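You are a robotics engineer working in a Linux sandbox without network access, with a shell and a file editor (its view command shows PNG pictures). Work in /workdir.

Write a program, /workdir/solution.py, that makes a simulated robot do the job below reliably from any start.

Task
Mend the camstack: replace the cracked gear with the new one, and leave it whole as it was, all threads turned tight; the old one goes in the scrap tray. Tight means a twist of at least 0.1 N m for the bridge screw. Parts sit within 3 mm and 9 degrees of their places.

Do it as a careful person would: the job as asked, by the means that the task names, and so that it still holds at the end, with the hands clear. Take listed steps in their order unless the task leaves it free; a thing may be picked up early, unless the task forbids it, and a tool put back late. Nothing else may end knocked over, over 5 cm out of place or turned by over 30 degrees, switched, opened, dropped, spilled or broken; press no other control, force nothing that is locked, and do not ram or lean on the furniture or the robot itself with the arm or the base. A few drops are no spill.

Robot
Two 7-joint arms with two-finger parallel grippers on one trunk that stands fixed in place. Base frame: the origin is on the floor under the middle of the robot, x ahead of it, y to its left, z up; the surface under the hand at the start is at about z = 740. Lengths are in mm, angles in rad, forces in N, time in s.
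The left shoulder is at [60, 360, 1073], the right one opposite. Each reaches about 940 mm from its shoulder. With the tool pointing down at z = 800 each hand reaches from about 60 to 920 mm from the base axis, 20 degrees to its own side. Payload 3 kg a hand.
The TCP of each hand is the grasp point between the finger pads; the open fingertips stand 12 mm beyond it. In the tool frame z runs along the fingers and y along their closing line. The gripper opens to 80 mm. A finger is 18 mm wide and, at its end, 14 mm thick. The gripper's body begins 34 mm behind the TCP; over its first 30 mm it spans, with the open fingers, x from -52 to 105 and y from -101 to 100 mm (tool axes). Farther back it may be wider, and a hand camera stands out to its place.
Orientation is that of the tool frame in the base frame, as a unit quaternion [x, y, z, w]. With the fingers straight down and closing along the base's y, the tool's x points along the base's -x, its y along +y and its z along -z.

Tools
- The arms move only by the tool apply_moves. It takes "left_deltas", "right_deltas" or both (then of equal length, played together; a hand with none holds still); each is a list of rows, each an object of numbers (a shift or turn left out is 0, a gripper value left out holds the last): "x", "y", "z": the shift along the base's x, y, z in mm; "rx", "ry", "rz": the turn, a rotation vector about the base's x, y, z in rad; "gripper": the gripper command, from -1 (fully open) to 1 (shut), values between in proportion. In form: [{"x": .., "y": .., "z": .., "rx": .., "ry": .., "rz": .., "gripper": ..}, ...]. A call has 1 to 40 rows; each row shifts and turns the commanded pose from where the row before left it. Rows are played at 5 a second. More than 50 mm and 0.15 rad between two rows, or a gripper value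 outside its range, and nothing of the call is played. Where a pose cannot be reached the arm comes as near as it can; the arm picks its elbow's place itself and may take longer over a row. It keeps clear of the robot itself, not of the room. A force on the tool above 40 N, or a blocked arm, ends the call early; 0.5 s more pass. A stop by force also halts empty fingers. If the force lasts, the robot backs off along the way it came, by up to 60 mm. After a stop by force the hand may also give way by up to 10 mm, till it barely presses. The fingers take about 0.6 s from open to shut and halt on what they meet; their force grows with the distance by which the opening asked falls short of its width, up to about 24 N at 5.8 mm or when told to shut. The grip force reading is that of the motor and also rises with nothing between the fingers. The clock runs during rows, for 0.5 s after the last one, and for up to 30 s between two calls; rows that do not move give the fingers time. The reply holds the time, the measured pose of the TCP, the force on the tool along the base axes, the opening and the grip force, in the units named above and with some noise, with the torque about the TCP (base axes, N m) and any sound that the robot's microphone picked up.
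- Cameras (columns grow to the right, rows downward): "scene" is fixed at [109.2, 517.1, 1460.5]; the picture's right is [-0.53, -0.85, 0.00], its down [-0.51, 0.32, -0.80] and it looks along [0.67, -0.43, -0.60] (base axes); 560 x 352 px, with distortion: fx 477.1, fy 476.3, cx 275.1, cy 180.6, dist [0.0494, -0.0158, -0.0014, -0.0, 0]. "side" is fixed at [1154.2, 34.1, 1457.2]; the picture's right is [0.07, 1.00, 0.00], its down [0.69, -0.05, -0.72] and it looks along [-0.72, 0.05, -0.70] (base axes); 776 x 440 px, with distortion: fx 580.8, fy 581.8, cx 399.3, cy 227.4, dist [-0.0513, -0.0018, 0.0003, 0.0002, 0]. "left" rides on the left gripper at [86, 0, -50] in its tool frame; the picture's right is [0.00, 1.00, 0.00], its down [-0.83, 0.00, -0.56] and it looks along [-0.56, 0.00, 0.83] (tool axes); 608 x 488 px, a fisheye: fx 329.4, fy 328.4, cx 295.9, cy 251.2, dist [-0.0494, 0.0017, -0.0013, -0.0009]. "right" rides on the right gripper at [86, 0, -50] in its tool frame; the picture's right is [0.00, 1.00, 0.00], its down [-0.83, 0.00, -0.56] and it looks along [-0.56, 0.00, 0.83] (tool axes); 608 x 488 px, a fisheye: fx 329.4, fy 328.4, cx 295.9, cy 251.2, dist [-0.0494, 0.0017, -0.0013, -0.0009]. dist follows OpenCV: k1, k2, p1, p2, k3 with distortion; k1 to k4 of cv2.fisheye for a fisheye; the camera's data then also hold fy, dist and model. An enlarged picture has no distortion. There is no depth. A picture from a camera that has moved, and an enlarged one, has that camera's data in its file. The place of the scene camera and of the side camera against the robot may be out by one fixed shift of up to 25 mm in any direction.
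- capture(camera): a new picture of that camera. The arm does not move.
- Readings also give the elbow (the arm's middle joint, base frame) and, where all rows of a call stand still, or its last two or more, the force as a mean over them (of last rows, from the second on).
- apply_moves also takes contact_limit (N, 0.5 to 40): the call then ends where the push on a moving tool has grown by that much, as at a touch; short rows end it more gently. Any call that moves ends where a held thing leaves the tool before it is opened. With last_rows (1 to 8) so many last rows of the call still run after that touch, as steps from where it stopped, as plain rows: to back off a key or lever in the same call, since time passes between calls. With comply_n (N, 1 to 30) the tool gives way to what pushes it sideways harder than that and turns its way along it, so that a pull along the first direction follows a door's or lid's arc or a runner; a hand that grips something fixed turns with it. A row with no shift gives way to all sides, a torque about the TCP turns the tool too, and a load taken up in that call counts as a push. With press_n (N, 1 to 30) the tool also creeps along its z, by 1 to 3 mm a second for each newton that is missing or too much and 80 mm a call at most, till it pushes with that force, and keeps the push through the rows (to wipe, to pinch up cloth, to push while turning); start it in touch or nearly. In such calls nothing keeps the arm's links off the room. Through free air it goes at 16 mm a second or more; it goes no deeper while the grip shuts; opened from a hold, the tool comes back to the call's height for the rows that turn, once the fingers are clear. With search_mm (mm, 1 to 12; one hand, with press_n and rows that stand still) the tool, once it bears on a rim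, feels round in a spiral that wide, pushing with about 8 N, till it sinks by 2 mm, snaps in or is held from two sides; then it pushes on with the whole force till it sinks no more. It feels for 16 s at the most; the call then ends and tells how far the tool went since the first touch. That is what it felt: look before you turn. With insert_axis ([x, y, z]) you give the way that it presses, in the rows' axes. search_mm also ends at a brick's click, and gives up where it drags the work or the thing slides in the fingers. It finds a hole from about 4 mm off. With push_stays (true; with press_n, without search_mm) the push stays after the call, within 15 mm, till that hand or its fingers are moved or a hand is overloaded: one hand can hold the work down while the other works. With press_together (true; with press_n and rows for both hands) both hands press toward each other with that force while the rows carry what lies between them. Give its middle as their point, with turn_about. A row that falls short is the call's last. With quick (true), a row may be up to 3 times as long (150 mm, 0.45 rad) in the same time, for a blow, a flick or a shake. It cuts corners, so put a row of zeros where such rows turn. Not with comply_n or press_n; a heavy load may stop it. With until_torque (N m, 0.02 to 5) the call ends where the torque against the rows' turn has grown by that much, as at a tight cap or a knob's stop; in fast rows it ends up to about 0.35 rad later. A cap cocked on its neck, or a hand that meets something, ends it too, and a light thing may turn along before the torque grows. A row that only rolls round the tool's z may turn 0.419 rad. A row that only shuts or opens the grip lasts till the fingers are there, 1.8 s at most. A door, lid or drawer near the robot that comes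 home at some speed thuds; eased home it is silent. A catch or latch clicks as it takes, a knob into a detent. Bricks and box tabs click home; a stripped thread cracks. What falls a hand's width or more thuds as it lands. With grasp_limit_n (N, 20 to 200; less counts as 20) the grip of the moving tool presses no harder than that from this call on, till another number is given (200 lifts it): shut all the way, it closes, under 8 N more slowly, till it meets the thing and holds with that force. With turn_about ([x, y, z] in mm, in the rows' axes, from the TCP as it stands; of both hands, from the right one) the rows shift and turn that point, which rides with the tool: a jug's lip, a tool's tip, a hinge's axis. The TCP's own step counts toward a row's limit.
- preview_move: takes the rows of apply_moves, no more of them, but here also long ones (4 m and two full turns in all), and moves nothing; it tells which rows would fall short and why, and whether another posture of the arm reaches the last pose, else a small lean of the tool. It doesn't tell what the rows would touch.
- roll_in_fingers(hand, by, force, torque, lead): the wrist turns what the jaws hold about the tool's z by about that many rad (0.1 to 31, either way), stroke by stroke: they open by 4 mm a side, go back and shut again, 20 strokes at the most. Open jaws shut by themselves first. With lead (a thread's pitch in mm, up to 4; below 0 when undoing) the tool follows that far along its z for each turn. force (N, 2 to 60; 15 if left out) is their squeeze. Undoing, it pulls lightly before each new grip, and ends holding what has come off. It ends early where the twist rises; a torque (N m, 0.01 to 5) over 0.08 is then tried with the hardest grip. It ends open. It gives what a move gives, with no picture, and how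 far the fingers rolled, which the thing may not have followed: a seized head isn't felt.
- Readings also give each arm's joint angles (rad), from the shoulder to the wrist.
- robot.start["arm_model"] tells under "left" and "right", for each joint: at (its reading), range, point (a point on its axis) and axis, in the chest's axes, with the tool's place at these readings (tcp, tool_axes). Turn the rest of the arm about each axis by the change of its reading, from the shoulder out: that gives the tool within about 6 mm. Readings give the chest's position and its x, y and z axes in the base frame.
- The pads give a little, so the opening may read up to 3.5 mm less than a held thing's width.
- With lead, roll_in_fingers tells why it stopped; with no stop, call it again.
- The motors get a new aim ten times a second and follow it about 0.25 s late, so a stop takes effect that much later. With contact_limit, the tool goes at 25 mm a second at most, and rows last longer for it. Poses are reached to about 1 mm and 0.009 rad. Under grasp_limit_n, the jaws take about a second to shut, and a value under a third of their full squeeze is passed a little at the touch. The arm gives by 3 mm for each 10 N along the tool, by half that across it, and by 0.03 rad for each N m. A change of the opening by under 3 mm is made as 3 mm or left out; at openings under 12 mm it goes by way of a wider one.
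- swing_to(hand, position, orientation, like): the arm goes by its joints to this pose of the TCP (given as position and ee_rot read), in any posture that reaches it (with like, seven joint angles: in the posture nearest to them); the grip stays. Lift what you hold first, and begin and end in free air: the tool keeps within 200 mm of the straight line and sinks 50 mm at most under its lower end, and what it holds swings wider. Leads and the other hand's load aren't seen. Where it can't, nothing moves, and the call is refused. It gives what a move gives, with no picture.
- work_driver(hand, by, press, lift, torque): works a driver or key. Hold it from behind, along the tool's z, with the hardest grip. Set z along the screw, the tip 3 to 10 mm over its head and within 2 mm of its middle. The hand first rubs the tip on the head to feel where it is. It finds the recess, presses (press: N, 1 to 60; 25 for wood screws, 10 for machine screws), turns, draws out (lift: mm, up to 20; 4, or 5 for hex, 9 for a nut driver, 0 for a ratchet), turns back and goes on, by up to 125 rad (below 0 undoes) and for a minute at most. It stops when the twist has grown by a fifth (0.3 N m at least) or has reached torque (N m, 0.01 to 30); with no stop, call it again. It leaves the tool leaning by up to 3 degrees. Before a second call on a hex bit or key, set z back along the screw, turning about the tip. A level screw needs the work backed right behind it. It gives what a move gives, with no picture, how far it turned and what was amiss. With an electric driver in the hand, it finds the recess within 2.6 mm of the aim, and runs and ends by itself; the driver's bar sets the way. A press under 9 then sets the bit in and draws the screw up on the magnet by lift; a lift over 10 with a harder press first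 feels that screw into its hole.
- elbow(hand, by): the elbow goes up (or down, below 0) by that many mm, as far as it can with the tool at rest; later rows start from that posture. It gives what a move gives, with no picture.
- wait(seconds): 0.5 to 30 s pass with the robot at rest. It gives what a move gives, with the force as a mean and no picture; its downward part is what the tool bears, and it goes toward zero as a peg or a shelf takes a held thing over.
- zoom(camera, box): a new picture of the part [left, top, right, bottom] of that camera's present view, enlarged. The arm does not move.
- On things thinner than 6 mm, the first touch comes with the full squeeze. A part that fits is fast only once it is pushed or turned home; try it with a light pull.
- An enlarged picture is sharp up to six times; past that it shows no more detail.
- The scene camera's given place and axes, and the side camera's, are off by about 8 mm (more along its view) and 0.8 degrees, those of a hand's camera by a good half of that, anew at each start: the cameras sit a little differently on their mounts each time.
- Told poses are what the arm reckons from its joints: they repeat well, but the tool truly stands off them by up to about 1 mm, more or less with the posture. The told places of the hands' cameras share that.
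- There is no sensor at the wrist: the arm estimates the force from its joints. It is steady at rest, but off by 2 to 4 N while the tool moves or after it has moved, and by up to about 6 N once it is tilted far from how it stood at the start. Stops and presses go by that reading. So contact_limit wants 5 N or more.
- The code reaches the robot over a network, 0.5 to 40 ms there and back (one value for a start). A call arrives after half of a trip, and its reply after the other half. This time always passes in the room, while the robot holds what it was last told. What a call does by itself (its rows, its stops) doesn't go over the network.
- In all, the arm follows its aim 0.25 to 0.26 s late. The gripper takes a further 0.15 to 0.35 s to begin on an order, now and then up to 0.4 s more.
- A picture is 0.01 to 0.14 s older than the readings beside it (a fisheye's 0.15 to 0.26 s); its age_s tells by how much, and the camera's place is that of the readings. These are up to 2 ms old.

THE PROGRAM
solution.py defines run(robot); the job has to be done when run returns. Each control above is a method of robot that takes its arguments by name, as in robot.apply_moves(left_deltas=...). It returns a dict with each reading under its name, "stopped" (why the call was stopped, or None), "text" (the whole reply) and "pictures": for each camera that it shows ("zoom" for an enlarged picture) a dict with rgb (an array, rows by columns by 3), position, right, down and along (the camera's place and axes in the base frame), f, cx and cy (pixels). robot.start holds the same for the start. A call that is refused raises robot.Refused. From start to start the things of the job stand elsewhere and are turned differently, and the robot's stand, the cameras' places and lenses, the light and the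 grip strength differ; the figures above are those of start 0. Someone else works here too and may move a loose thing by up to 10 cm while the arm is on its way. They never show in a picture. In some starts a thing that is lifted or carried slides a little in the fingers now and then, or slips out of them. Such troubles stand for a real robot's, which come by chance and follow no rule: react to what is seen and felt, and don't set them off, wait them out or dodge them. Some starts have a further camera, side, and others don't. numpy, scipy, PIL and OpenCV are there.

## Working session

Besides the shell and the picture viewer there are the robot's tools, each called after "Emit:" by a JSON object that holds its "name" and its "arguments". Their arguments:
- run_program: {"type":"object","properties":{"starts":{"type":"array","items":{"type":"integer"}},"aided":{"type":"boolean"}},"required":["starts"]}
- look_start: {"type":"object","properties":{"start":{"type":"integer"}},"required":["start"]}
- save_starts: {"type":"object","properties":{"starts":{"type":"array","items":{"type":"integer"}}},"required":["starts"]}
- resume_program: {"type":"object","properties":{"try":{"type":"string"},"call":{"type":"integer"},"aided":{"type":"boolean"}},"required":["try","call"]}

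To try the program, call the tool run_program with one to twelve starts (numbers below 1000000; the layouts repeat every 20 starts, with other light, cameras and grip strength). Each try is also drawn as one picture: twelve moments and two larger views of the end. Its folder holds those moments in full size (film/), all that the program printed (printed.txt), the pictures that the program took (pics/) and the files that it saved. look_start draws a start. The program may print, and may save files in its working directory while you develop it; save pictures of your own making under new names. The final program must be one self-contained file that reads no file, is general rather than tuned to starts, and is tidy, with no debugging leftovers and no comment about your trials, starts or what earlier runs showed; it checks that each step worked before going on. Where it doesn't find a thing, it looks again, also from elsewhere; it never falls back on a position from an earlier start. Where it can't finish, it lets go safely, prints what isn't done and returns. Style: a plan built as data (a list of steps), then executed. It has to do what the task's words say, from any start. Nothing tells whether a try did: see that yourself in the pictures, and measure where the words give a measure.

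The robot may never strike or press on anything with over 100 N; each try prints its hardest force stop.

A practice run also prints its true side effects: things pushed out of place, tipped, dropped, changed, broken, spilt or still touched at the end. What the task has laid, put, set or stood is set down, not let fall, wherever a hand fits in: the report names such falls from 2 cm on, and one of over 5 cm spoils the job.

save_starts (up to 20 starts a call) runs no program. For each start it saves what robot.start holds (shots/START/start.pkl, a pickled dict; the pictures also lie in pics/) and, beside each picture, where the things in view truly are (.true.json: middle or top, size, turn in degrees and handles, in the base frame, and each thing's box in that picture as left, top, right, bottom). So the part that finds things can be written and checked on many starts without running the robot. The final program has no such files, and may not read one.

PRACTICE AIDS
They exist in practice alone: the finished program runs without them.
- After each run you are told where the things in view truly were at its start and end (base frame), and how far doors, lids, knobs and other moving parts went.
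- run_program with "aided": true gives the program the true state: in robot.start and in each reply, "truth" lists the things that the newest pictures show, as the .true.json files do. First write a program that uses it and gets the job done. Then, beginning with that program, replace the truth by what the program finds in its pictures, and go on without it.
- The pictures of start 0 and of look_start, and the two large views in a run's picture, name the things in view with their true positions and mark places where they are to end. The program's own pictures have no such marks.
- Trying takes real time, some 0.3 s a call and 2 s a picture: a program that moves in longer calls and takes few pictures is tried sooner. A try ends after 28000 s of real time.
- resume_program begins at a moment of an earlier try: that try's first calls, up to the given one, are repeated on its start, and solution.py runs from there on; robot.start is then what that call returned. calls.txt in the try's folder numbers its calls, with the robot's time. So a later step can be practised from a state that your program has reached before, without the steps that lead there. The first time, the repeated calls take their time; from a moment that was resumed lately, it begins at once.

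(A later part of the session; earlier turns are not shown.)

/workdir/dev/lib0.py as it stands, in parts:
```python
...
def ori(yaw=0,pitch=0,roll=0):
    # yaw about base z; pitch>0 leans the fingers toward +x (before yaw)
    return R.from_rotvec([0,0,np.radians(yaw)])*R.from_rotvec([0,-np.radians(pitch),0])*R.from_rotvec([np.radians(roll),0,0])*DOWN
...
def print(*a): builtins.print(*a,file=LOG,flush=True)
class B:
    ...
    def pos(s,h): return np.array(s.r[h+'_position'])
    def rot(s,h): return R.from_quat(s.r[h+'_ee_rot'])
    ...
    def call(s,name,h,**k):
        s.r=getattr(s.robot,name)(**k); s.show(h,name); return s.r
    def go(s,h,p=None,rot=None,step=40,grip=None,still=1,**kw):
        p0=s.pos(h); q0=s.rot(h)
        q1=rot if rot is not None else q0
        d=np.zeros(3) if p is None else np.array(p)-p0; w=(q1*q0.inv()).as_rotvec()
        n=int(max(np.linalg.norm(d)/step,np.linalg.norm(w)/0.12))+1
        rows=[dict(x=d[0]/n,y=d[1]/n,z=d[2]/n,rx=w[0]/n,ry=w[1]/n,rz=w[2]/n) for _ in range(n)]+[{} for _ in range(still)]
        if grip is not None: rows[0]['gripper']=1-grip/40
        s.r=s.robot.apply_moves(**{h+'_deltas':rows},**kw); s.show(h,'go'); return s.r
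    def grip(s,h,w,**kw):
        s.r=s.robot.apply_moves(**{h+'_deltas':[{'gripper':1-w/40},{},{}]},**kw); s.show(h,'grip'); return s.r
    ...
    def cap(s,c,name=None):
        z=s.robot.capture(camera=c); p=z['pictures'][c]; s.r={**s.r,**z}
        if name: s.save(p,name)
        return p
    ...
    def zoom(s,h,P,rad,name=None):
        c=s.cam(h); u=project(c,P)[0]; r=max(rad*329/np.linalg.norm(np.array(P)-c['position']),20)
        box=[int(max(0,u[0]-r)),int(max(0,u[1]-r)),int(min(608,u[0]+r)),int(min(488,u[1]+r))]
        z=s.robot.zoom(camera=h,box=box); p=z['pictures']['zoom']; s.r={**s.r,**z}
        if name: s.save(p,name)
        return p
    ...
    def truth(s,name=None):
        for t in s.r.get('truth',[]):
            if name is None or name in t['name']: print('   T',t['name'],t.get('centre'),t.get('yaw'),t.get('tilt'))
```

View /workdir/v/a.png

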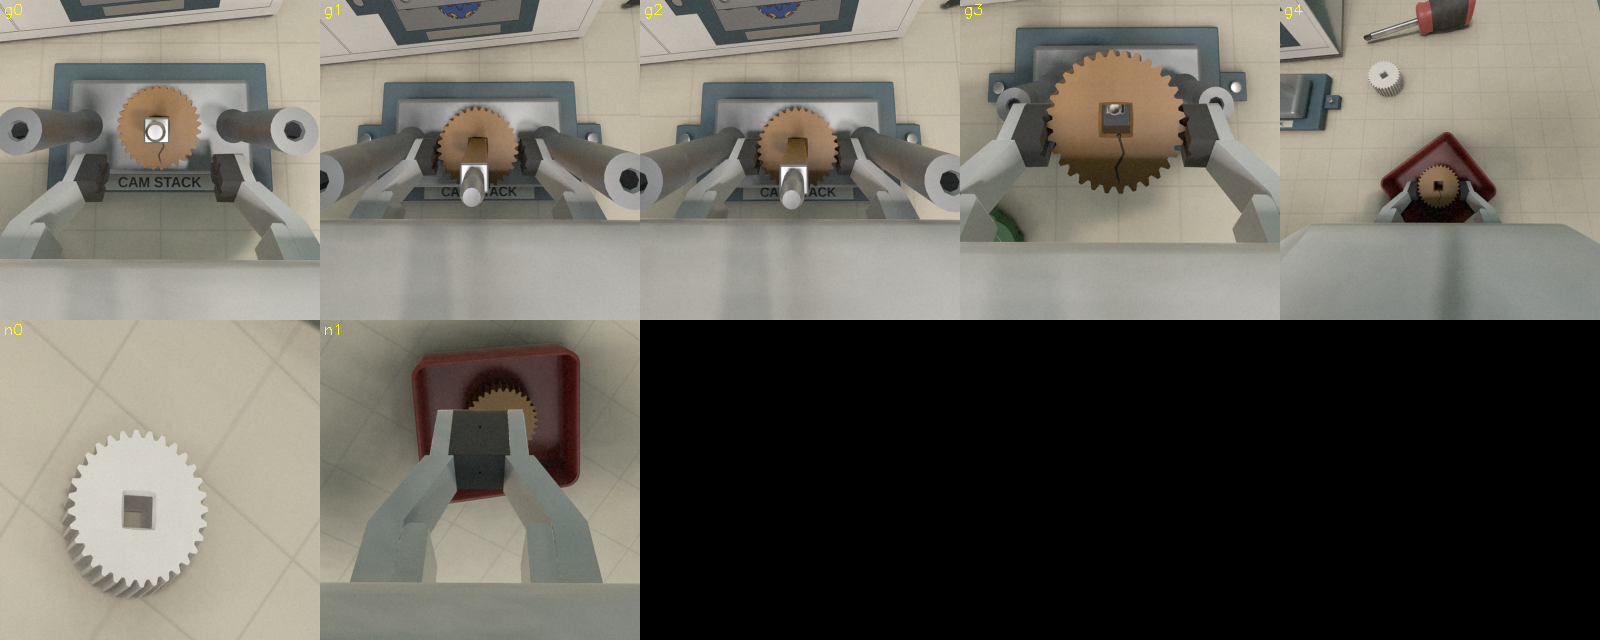

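```bash
cd /workdir
sed -n 190,197p runs/016_start0/calls.txt
cat > dev/p.py <<'E'
def run(robot):
    b=B(robot); h='left'
    b.go('right',[300,-500,1050])
    b.go(h,[620,-50,880],ori(-90,0),grip=70); q=ori(34-90)
    b.go(h,[717,-88,850],q); b.go(h,[717,-88,800],q); b.zoom(h,[717,-88,754],40,'n0'); b.go(h,[717,-88,759.5],q); b.grip(h,0); b.go(h,[717,-88,880],q)
    b.go(h,[680,100,880],ori(-90)); b.go(h,[680,100,856],ori(-90)); b.zoom(h,b.pos(h)-[0,0,8],40,'n1'); b.truth('new')
    b.go(h,[680,100,798.5],step=3,contact_limit=6); b.zoom(h,b.pos(h)-[0,0,8],40,'n2'); b.truth('new')
    b.grip(h,64); b.go(h,[680,100,860]); b.zoom(h,[680,100,778],40,'n3'); b.truth('new')
    for name,top,spot,off,dy in (('red',789,(450,199),7,(0,0),0),('yellow',800,(450,290),3,(1.5,0),0),('green',811,(560,199),3,(0,0),6),('blue',822,(560,290),3,(1,-1.5),-4)) if 0 else ():
        pass
    for name,top,spot,off,e,dy in (('red',789,(450,199),6,(0,0),0),('yellow',800,(450,290),3,(1.5,0),0),('green',811,(560,199),3,(0,0),6),('blue',822,(560,290),3,(1,-1.5),-4)):
        b.go(h,[*spot,860],ori(-90),grip=64); b.go(h,[*spot,751+off],ori(-90)); b.grip(h,0); b.go(h,[*spot,860])
        P=np.array([680+e[0],100+e[1],0]); q=ori(-90+dy)
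        b.go(h,P+[0,0,860],q); b.go(h,P+[0,0,831+11+off+3],q)
        b.go(h,P+[0,0,max(top+off,798.5)],q,step=3,contact_limit=6); b.zoom(h,b.pos(h)-[0,0,8],40,name); b.truth(name)
        b.grip(h,64); b.go(h,[680,100,860]); b.cap(h); b.truth(name)
    b.go(h,[561,420,860],ori(-90),grip=40); b.go(h,[561,420,753.3],ori(-90)); b.grip(h,0); b.go(h,[561,420,860]); b.go(h,[680,100,860],ori(-90)); b.go(h,[680,100,848],ori(-90))
    b.go(h,[680,100,833],step=2,contact_limit=6); b.truth('bearing'); b.grip(h,40); b.go(h,[680,100,880]); b.cap(h); b.truth('bearing')
    for y,X in ((152,649),(48,690)):
        b.go(h,[X,419,880],ori(0),grip=20); b.go(h,[X,419,790]); b.go(h,[X,419,767.5]); b.grip(h,0); b.go(h,[X,419,880],step=20)
        b.go(h,[680,y,880],ori(0)); b.go(h,[680,y,861],ori(0)); b.zoom(h,b.pos(h)-[0,0,18],20,'s%d'%y); b.truth('bridge s')
        b.go(h,[680,y,843],step=1.5,contact_limit=5); b.truth('bridge s')
        for i in range(3):
            b.call('roll_in_fingers',h,hand=h,by=31,force=15,lead=1.0,torque=0.05); b.cap(h); b.truth('bridge s')
            if b.r['stopped']: break
        b.go(h,b.pos(h)+[0,0,40])
E
cat dev/lib0.py dev/p.py > solution.py
```

```text
190 571.1 s apply_moves
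191 575.8 s apply_moves
192 575.8 s zoom
193 577.3 s apply_moves
194 578.6 s apply_moves
195 578.7 s capture
196 580.6 s apply_moves
197 581.3 s apply_moves
```

Emit:
{"name": "resume_program", "arguments": {"try": "016_start0", "call": 195, "aided": true}}

```text
start 0: the program ran to its end; ended at 890 s after 102 calls; force stops 0; side effects: none; picture: runs/017_start0/film.png
truly, at the start (base frame, mm): new gear middle [717.0, -88.0, 747.0], turned 34.0 degrees; red zigzag cam middle [680.0, 100.0, 783.0], turned -90.0 degrees; yellow scallop cam middle [680.0, 100.0, 794.0], turned -90.0 degrees; green blind hem cam middle [680.0, 100.0, 805.0], turned -90.0 degrees; blue wave cam middle [680.0, 100.0, 816.0], turned -90.0 degrees; bearing bridge middle [680.0, 100.0, 827.0], turned -90.0 degrees; bridge screw middle [680.0, 152.0, 826.0], turned -90.0 degrees; bridge screw middle [680.0, 48.0, 826.0], turned -90.0 degrees; cracked gear middle [680.0, 100.0, 771.0], turned -90.0 degrees; scrap top [545.0, -176.0, 744.0], turned -53.0 degrees; scrap tray middle [545.0, -176.0, 754.0], turned -53.0 degrees; leaflet middle [847.0, 221.0, 873.0], turned -84.0 degrees; screw block middle [670.0, 420.0, 745.0], turned 0.0 degrees; cross screwdriver middle [827.0, -139.0, 755.0], turned 104.0 degrees
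truly, at the end (base frame, mm): new gear middle [680.0, 100.0, 771.0], turned 0.0 degrees; red zigzag cam middle [680.0, 100.0, 784.0], turned -89.0 degrees; yellow scallop cam middle [680.0, 100.0, 795.0], turned -88.0 degrees; green blind hem cam middle [680.0, 100.0, 806.0], turned -90.0 degrees; blue wave cam middle [680.0, 100.0, 817.0], turned -90.0 degrees; bearing bridge middle [680.0, 100.0, 827.0], turned -90.0 degrees; bridge screw middle [680.0, 152.0, 831.0], turned -92.0 degrees; bridge screw middle [680.0, 48.0, 827.0], turned -10.0 degrees; cracked gear middle [544.0, -178.0, 751.0], turned -90.0 degrees; scrap top [544.0, -176.0, 744.0], turned -53.0 degrees; leaflet middle [847.0, 221.0, 873.0], turned -84.0 degrees; cross screwdriver middle [827.0, -139.0, 755.0], turned 104.0 degrees; scrap tray middle [544.0, -176.0, 754.0], turned -53.0 degrees; screw block middle [670.0, 420.0, 745.0], turned 0.0 degrees
```

```bash
cd /workdir; d=runs/017_start0; grep -E '^roll|STOP|   T|\| ' $d/log.txt | grep -v 'stopped in row' | cut -c1-150
```

```text
   T new gear [679.0, 100.0, 844.0] 0.0 0
   T new gear [680.0, 100.0, 786.0] 0.0 0
   T new gear [680.0, 100.0, 771.0] 0.0 0
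   T red zigzag cam [680.0, 100.0, 786.0] -90.0 0
   T red zigzag cam [680.0, 100.0, 784.0] -90.0 0
   T yellow scallop cam [681.0, 99.0, 824.0] -90.0 0
   T yellow scallop cam [680.0, 100.0, 795.0] -88.0 0
   T green blind hem cam [680.0, 100.0, 823.0] -84.0 0
   T green blind hem cam [680.0, 100.0, 806.0] -88.0 0
   T blue wave cam [681.0, 98.0, 825.0] -94.0 1
   T blue wave cam [680.0, 100.0, 817.0] -90.0 0
   T bearing bridge [680.0, 101.0, 827.0] -90.0 0
   T bearing bridge [680.0, 100.0, 827.0] -90.0 0
   T bridge screw [680.0, 152.0, 845.0] 156.0 1
   T bridge screw [690.0, 419.0, 751.0] 156.0 0
   T bridge screw [681.0, 151.0, 839.0] 156.0 1
   T bridge screw [690.0, 419.0, 751.0] 156.0 0
roll_in_fingers t 714.5 left [680.6, 151.7, 851.8] [0.502, 0.865, 0.001, -0.002] F [-0.3, 0.4, 0.4] T [-0.08, -0.05, -0.06] w 0.0 gf 18.7 STOP the gri
   | fingers rolled: 4.189
   | strokes: 2
   | stopped: the grip shut on nothing
   T bridge screw [680.0, 152.0, 831.0] -92.0 0
   T bridge screw [690.0, 419.0, 751.0] 156.0 0
roll_in_fingers t 716.6 left [680.6, 151.7, 851.7] [0.502, 0.865, 0.001, -0.002] F [-0.3, 0.4, 0.3] T [-0.08, -0.05, -0.07] w 0.0 gf 19.0 STOP the jaw
   | fingers rolled: 0.0
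   | strokes: 0
   | stopped: the jaws are shut, and hold nothing
   T bridge screw [680.0, 152.0, 831.0] -92.0 0
   T bridge screw [690.0, 419.0, 751.0] 156.0 0
roll_in_fingers t 718.6 left [680.6, 151.7, 851.8] [0.502, 0.865, 0.001, -0.002] F [-0.3, 0.3, 0.4] T [-0.07, -0.04, -0.06] w 0.0 gf 19.1 STOP the jaw
   | fingers rolled: 0.0
   | strokes: 0
   | stopped: the jaws are shut, and hold nothing
   T bridge screw [680.0, 152.0, 831.0] -92.0 0
   T bridge screw [690.0, 419.0, 751.0] 156.0 0
   T bridge screw [680.0, 152.0, 831.0] -92.0 0
   T bridge screw [681.0, 49.0, 844.0] 156.0 1
   T bridge screw [680.0, 152.0, 831.0] -92.0 0
   T bridge screw [680.0, 48.0, 831.0] 155.0 0
roll_in_fingers t 793.5 left [679.8, 48.2, 846.6] [0.48, 0.878, 0.002, -0.004] F [0.4, -0.7, 0.5] T [0.07, -0.16, -0.04] w 17.1 gf 0.0  
   | fingers rolled: 9.39
   | strokes: 8
   T bridge screw [680.0, 152.0, 831.0] -92.0 0
   T bridge screw [680.0, 48.0, 829.0] -13.0 0
roll_in_fingers t 853.4 left [680.3, 47.8, 845.4] [0.833, -0.553, -0.002, -0.002] F [-0.1, -1.1, 0.0] T [0.06, -0.04, 0.1] w 17.4 gf 0.1  
   | fingers rolled: 15.882
   | strokes: 6
   T bridge screw [680.0, 152.0, 831.0] -92.0 0
   T bridge screw [680.0, 48.0, 827.0] 165.0 0
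roll_in_fingers t 888.9 left [680.1, 48.2, 845.0] [0.616, 0.787, 0.001, -0.004] F [0.1, -1.1, 1.6] T [-0.07, -0.1, -0.03] w 17.4 gf 0.0 STOP the twist
   | fingers rolled: 3.299
   | strokes: 4
   | stopped: the twist at the wrist rose to the torque asked for
   T bridge screw [680.0, 152.0, 831.0] -92.0 0
   T bridge screw [680.0, 48.0, 827.0] -10.0 0
```

```bash
cd /workdir
cat > dev/p.py <<'E'
def run(robot):
    b=B(robot); show=b.show; b.show=lambda *a:None
    b.go('left',[480,420,1100],ori(0,0)); b.go('right',[620,-200,1080],ori(0,0),still=2); b.cap('right','r0')
    T={t['name']:t for t in b.r['truth']}
    print([(k,t.get('centre'),t['yaw']) for k,t in T.items() if k in('cross screwdriver','leaflet')])
    d=T['cross screwdriver']; psi=d['yaw']; u=np.array([np.cos(np.radians(psi)),np.sin(np.radians(psi)),0]); c=np.array(d['centre'],float)
    def prev(p,q):
        p0=b.pos('right'); w=(q*b.rot('right').inv()).as_rotvec(); d=np.array(p)-p0
        r=robot.preview_move(right_deltas=[dict(x=d[0],y=d[1],z=d[2],rx=w[0],ry=w[1],rz=w[2])]); return r
    for s in (45,74,118):
        g=c+(s-102)*u; g[2]=760
        for lean in (0,10,20,25,30,35):
            q=R.from_rotvec(-np.radians(lean)*u)*ori(psi-180); r=prev(g,q)
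            print(s,round(np.hypot(g[0]-60,g[1]+360)),lean,r['text'][:170].replace('\n',' / '))
    print(r)
E
cat dev/lib0.py dev/p.py > solution.py
```

```text
(no output)
```

Emit:
{"name": "run_program", "arguments": {"starts": [10], "aided": true}}

```text
start 10: the program ran to its end; ended at 4 s after 21 calls; force stops 0; side effects: none; picture: runs/018_start10/film.png
truly, at the start (base frame, mm): new gear middle [816.0, -107.0, 747.0], turned 168.0 degrees; red zigzag cam middle [780.0, 50.0, 783.0], turned -90.0 degrees; yellow scallop cam middle [780.0, 50.0, 794.0], turned -90.0 degrees; green blind hem cam middle [780.0, 50.0, 805.0], turned -90.0 degrees; blue wave cam middle [780.0, 50.0, 816.0], turned -90.0 degrees; bearing bridge middle [780.0, 50.0, 827.0], turned -90.0 degrees; bridge screw middle [780.0, 102.0, 826.0], turned -90.0 degrees; bridge screw middle [780.0, -2.0, 826.0], turned -90.0 degrees; cracked gear middle [780.0, 50.0, 771.0], turned -90.0 degrees; scrap top [701.0, -169.0, 744.0], turned -80.0 degrees; scrap tray middle [701.0, -169.0, 754.0], turned -80.0 degrees
truly, at the end (base frame, mm): new gear middle [816.0, -107.0, 747.0], turned 168.0 degrees; red zigzag cam middle [780.0, 50.0, 783.0], turned -90.0 degrees; yellow scallop cam middle [780.0, 50.0, 794.0], turned -90.0 degrees; green blind hem cam middle [780.0, 50.0, 805.0], turned -90.0 degrees; blue wave cam middle [780.0, 50.0, 816.0], turned -90.0 degrees; bearing bridge middle [780.0, 50.0, 827.0], turned -90.0 degrees; bridge screw middle [780.0, 102.0, 826.0], turned -90.0 degrees; bridge screw middle [780.0, -2.0, 826.0], turned -90.0 degrees; cracked gear middle [780.0, 50.0, 771.0], turned -90.0 degrees; scrap top [701.0, -169.0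, 744.0], turned -80.0 degrees; scrap tray middle [701.0, -169.0, 754.0], turned -80.0 degrees; cross screwdriver middle [898.0, -238.0, 755.0], turned 85.0 degrees
```

```bash
cd /workdir; cut -c1-400 runs/018_start10/log.txt
```

```text
[('cross screwdriver', [898.0, -238.0, 755.0], 85.0)]
45 836 0 right hand would fall short: row 1 (row 1: the arm is stretched; short by 51.0 mm and 0.192 rad; no clear posture reaches the last pose from here)
45 836 10 right hand would fall short: row 1 (row 1: the arm is stretched; short by 7.0 mm and 0.017 rad; no clear posture reaches the last pose from here)
45 836 20 every row is in reach
45 836 25 every row is in reach
45 836 30 every row is in reach
45 836 35 every row is in reach
74 841 0 right hand would fall short: row 1 (row 1: the arm is stretched; short by 58.0 mm and 0.227 rad; no clear posture reaches the last pose from here)
74 841 10 right hand would fall short: row 1 (row 1: the arm is stretched; short by 13.0 mm and 0.052 rad; no clear posture reaches the last pose from here)
74 841 20 every row is in reach
74 841 25 every row is in reach
74 841 30 every row is in reach
74 841 35 every row is in reach
118 851 0 right hand would fall short: row 1 (row 1: the arm is stretched; short by 70.0 mm and 0.279 rad; no clear posture reaches the last pose from here)
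118 851 10 right hand would fall short: row 1 (row 1: the arm is stretched; short by 29.0 mm and 0.105 rad; no clear posture reaches the last pose from here)
118 851 20 every row is in reach
118 851 25 every row is in reach
118 851 30 every row is in reach
118 851 35 every row is in reach
{'stopped': None, 'text': 'every row is in reach', 'every row is in reach': '', 'truth': [{'name': 'new gear', 'centre': [816.0, -107.0, 747.0], 'size': [52.0, 52.0, 14.0], 'yaw': 168.0, 'tilt': 0, 'foot_top_z': [740.0, 754.0]}, {'name': 'red zigzag cam', 'centre': [780.0, 50.0, 783.0], 'size': [50.0, 50.0, 11.0], 'yaw': -90.0, 'tilt': 0, 'foot_top_z': [778.0, 789.0]}, {'name': 'yellow scallop cam
```

```bash
cd /workdir; ls; cat dev/lib0.py; ls runs
```

```text
dev
pics
runs
shots
solution.py
start0
v
import numpy as np, cv2
from scipy.spatial.transform import Rotation as R
np.set_printoptions(precision=2,suppress=True,linewidth=200)
DOWN=R.from_quat([0,1,0,0])
def ori(yaw=0,pitch=0,roll=0):
    # yaw about base z; pitch>0 leans the fingers toward +x (before yaw)
    return R.from_rotvec([0,0,np.radians(yaw)])*R.from_rotvec([0,-np.radians(pitch),0])*R.from_rotvec([np.radians(roll),0,0])*DOWN
def project(pic,P):
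    P=np.atleast_2d(np.array(P,float))-pic['position']
    c=np.stack([P@pic['right'],P@pic['down'],P@pic['along']],1)
    if pic.get('model')=='fisheye':
        r=np.hypot(c[:,0],c[:,1]); th=np.arctan2(r,c[:,2]); k=pic['dist']
        d=th*(1+k[0]*th**2+k[1]*th**4+k[2]*th**6+k[3]*th**8)/np.maximum(r,1e-9)
        return np.stack([pic['f']*c[:,0]*d+pic['cx'],pic['fy']*c[:,1]*d+pic['cy']],1)
    return np.stack([pic['f']*c[:,0]/c[:,2]+pic['cx'],pic.get('fy',pic['f'])*c[:,1]/c[:,2]+pic['cy']],1)
LOG=open('log.txt','w')
import builtins
def print(*a): builtins.print(*a,file=LOG,flush=True)
class B:
    def __init__(s,robot):
        s.robot=robot; s.r=robot.start; s.n=0
    def pos(s,h): return np.array(s.r[h+'_position'])
    def rot(s,h): return R.from_quat(s.r[h+'_ee_rot'])
    def show(s,h,tag=''):
        r=s.r
        print(tag,'t',r['time_s'],h,r[h+'_position'],r[h+'_ee_rot'],'F',r[h+'_ft_force'],'T',r[h+'_ft_torque'],'w',r[h+'_grip_width'],'gf',r[h+'_gripper_force'],'STOP' if r['stopped'] else '',r['stopped'] or '')
        for l in r['text'].split('\n'):
            if not l.startswith(('time_s','left_','right_','chest','left joints','right joints')): print('   |',l)
    def call(s,name,h,**k):
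        s.r=getattr(s.robot,name)(**k); s.show(h,name); return s.r
    def go(s,h,p=None,rot=None,step=40,grip=None,still=1,**kw):
        p0=s.pos(h); q0=s.rot(h)
        q1=rot if rot is not None else q0
        d=np.zeros(3) if p is None else np.array(p)-p0; w=(q1*q0.inv()).as_rotvec()
        n=int(max(np.linalg.norm(d)/step,np.linalg.norm(w)/0.12))+1
        rows=[dict(x=d[0]/n,y=d[1]/n,z=d[2]/n,rx=w[0]/n,ry=w[1]/n,rz=w[2]/n) for _ in range(n)]+[{} for _ in range(still)]
        if grip is not None: rows[0]['gripper']=1-grip/40
        s.r=s.robot.apply_moves(**{h+'_deltas':rows},**kw); s.show(h,'go'); return s.r
    def grip(s,h,w,**kw):
        s.r=s.robot.apply_moves(**{h+'_deltas':[{'gripper':1-w/40},{},{}]},**kw); s.show(h,'grip'); return s.r
    def save(s,pic,name):
        import pickle
        cv2.imwrite(name+'.png',pic['rgb'][:,:,::-1]); pickle.dump((pic,{k:v for k,v in s.r.items() if k!='pictures'}),open(name+'.pkl','wb'))
    def cap(s,c,name=None):
        z=s.robot.capture(camera=c); p=z['pictures'][c]; s.r={**s.r,**z}
        if name: s.save(p,name)
        return p
    def cam(s,h):
        q=s.rot(h); p=dict(position=s.pos(h)+q.apply([86,0,-50]),right=q.apply([0,1,0]),down=q.apply([-.8266,0,-.5627]),along=q.apply([-.5627,0,.8266]),f=329.4,fy=328.4,cx=295.9,cy=251.2,dist=[-0.0494,0.0017,-0.0013,-0.0009],model='fisheye')
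        return p
    def zoom(s,h,P,rad,name=None):
        c=s.cam(h); u=project(c,P)[0]; r=max(rad*329/np.linalg.norm(np.array(P)-c['position']),20)
        box=[int(max(0,u[0]-r)),int(max(0,u[1]-r)),int(min(608,u[0]+r)),int(min(488,u[1]+r))]
        z=s.robot.zoom(camera=h,box=box); p=z['pictures']['zoom']; s.r={**s.r,**z}
        if name: s.save(p,name)
        return p
    def look(s,h,P,dist,yaw=0,elev=90):
        # put the camera at dist from P, looking at it from elevation elev
        q=ori(yaw,(90-elev)-34.24)
        al=q.apply([-.5627,0,.8266]); cp=np.array(P)-dist*al
        return s.go(h,cp-q.apply([86,0,-50]),q)
    def truth(s,name=None):
        for t in s.r.get('truth',[]):
            if name is None or name in t['name']: print('   T',t['name'],t.get('centre'),t.get('yaw'),t.get('tilt'))
002_start0
003_start0
004_start0
005_start0
006_start0
007_start0
008_start0
008_start3
008_start4
009_start6
010_start0
011_start4
012_start4
013_start4
014_start0
015_start0
016_start0
017_start0
018_start10
```

```bash
cd /workdir; cat dev/p.py; cat dev/mont.py; ls shots/0 shots/0/pics; cat shots/0/pics/*scene.true.json | head -80
```

```text
def run(robot):
    b=B(robot); show=b.show; b.show=lambda *a:None
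    b.go('left',[480,420,1100],ori(0,0)); b.go('right',[620,-200,1080],ori(0,0),still=2); b.cap('right','r0')
    T={t['name']:t for t in b.r['truth']}
    print([(k,t.get('centre'),t['yaw']) for k,t in T.items() if k in('cross screwdriver','leaflet')])
    d=T['cross screwdriver']; psi=d['yaw']; u=np.array([np.cos(np.radians(psi)),np.sin(np.radians(psi)),0]); c=np.array(d['centre'],float)
    def prev(p,q):
        p0=b.pos('right'); w=(q*b.rot('right').inv()).as_rotvec(); d=np.array(p)-p0
        r=robot.preview_move(right_deltas=[dict(x=d[0],y=d[1],z=d[2],rx=w[0],ry=w[1],rz=w[2])]); return r
    for s in (45,74,118):
        g=c+(s-102)*u; g[2]=760
        for lean in (0,10,20,25,30,35):
            q=R.from_rotvec(-np.radians(lean)*u)*ori(psi-180); r=prev(g,q)
            print(s,round(np.hypot(g[0]-60,g[1]+360)),lean,r['text'][:170].replace('\n',' / '))
    print(r)
import sys,cv2,numpy as np
# usage: mont.py out cols size files...
out,cols,size=sys.argv[1],int(sys.argv[2]),int(sys.argv[3]); fs=sys.argv[4:]
ims=[]
for f in fs:
    im=cv2.imread(f); k=size/max(im.shape[:2]); im=cv2.resize(im,None,fx=k,fy=k,interpolation=cv2.INTER_AREA if k<1 else cv2.INTER_CUBIC)
    im=(255*(im/255.)**0.75).astype(np.uint8)
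    cv2.putText(im,f.split('/')[-1][:-4],(3,14),0,0.5,(0,255,255),1); ims.append(im)
h=max(i.shape[0] for i in ims); w=max(i.shape[1] for i in ims)
W=np.zeros((h*((len(ims)+cols-1)//cols),w*cols,3),np.uint8)
for k,im in enumerate(ims): W[k//cols*h:k//cols*h+im.shape[0],k%cols*w:k%cols*w+im.shape[1]]=im
cv2.imwrite(out,W)
shots/0:
pics
start.pkl

shots/0/pics:
000_left.json
000_left.png
000_left.true.json
000_right.json
000_right.png
000_right.true.json
000_scene.json
000_scene.png
000_scene.true.json
000_side.json
000_side.png
000_side.true.json
{"time_s": 0.0, "things": [{"name": "new gear", "centre": [717.0, -88.0, 747.0], "size": [52.0, 52.0, 14.0], "yaw": 34.0, "tilt": 0, "foot_top_z": [740.0, 754.0], "box": [348, 199, 372, 218]}, {"name": "red zigzag cam", "centre": [680.0, 100.0, 783.0], "size": [50.0, 50.0, 11.0], "yaw": -90.0, "tilt": 0, "foot_top_z": [778.0, 789.0], "box": [290, 232, 315, 245]}, {"name": "yellow scallop cam", "centre": [680.0, 100.0, 794.0], "size": [50.0, 50.0, 11.0], "yaw": -90.0, "tilt": 0, "foot_top_z": [789.0, 800.0], "box": [291, 228, 314, 240]}, {"name": "green blind hem cam", "centre": [680.0, 100.0, 805.0], "size": [50.0, 50.0, 11.0], "yaw": -90.0, "tilt": 0, "foot_top_z": [800.0, 811.0], "box": [292, 228, 313, 236]}, {"name": "blue wave cam", "centre": [680.0, 100.0, 816.0], "size": [50.0, 49.0, 11.0], "yaw": -90.0, "tilt": 0, "foot_top_z": [811.0, 822.0], "box": [294, 214, 315, 232]}, {"name": "bearing bridge", "centre": [680.0, 100.0, 827.0], "size": [128.0, 22.0, 8.0], "yaw": -90.0, "tilt": 0, "foot_top_z": [823.0, 831.0], "box": [273, 204, 333, 236]}, {"name": "bridge screw", "centre": [680.0, 152.0, 826.0], "size": [11.0, 11.0, 17.0], "yaw": -90.0, "tilt": 0, "foot_top_z": [818.0, 835.0], "box": [278, 224, 284, 229]}, {"name": "bridge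 screw", "centre": [680.0, 48.0, 826.0], "size": [11.0, 11.0, 17.0], "yaw": -90.0, "tilt": 0, "foot_top_z": [818.0, 835.0]}, {"name": "cracked gear", "centre": [680.0, 100.0, 771.0], "size": [52.0, 52.0, 14.0], "yaw": -90.0, "tilt": 0, "foot_top_z": [764.0, 778.0], "box": [289, 236, 315, 251]}, {"name": "scrap", "top": [545.0, -176.0, 744.0], "size": [104.0, 94.0], "yaw": -53.0}, {"name": "scrap tray", "centre": [545.0, -176.0, 754.0], "size": [110.0, 100.0, 28.0], "yaw": -53.0, "tilt": 0, "foot_top_z": [740.0, 768.0], "box": [417, 213, 473, 265]}, {"name": "leaflet", "centre": [847.0, 221.0, 873.0], "size": [420.0, 193.0, 265.0], "yaw": -84.0, "tilt": 0, "foot_top_z": [740.0, 1005.0], "box": [84, 100, 314, 297]}, {"name": "screw block", "centre": [670.0, 420.0, 745.0], "size": [80.0, 40.0, 11.0], "yaw": 0.0, "tilt": 0, "foot_top_z": [740.0, 751.0], "box": [137, 296, 175, 342]}, {"name": "cross screwdriver", "centre": [827.0, -139.0, 755.0], "size": [204.0, 34.0, 31.0], "yaw": 104.0, "tilt": 0, "foot_top_z": [740.0, 771.0], "handles": [[841.0, -194.0, 755.0]], "box": [320, 154, 375, 196]}]}
```

```bash
cd /workdir; ls runs/014_start0 runs/015_start0 runs/011_start4 runs/013_start4 | head -150; python dev/mont.py v/a.png 3 520 runs/014_start0/cal0.png runs/014_start0/cal1.png runs/014_start0/cal2.png runs/014_start0/cal3.png runs/014_start0/cal4.png runs/014_start0/cal6.png
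```

```text
runs/011_start4:
calls.txt
d0.pkl
d0.png
d1.pkl
d1.png
d2.pkl
d2.png
d3.pkl
d3.png
d4.pkl
d4.png
d5.pkl
d5.png
d6.pkl
d6.png
d7.pkl
d7.png
film
film.png
log.txt
pics
printed.txt
s5.pkl
s5.png
solution.py

runs/013_start4:
calls.txt
film
film.png
log.txt
pics
printed.txt
solution.py
w152_2.pkl
w152_2.png
w152_3.pkl
w152_3.png
w152_8.pkl
w152_8.png
w48_3.pkl
w48_3.png
w48_8.pkl
w48_8.png

runs/014_start0:
blue_side.pkl
blue_side.png
blue_top.pkl
blue_top.png
br1.pkl
br1.png
cal0.pkl
cal0.png
cal1.pkl
cal1.png
cal2.pkl
cal2.png
cal3.pkl
cal3.png
cal4.pkl
cal4.png
cal5.pkl
cal5.png
cal6.pkl
cal6.png
calls.txt
film
film.png
log.txt
pics
post.pkl
post.png
printed.txt
sc650.pkl
sc650.png
sc690.pkl
sc690.png
solution.py

runs/015_start0:
blue_g.pkl
blue_g.png
blue_h.pkl
blue_h.png
blue_on.pkl
blue_on.png
blue_top.pkl
blue_top.png
calls.txt
film
film.png
gear_side.pkl
gear_side.png
gear_top.pkl
gear_top.png
green_g.pkl
green_g.png
green_h.pkl
green_h.png
green_on.pkl
green_on.png
green_top.pkl
green_top.png
log.txt
pics
printed.txt
red_g.pkl
red_g.png
red_h.pkl
red_h.png
red_on.pkl
red_on.png
red_top.pkl
red_top.png
solution.py
yellow_g.pkl
yellow_g.png
yellow_h.pkl
yellow_h.png
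yellow_on.pkl
yellow_on.png
yellow_top.pkl
yellow_top.png
```

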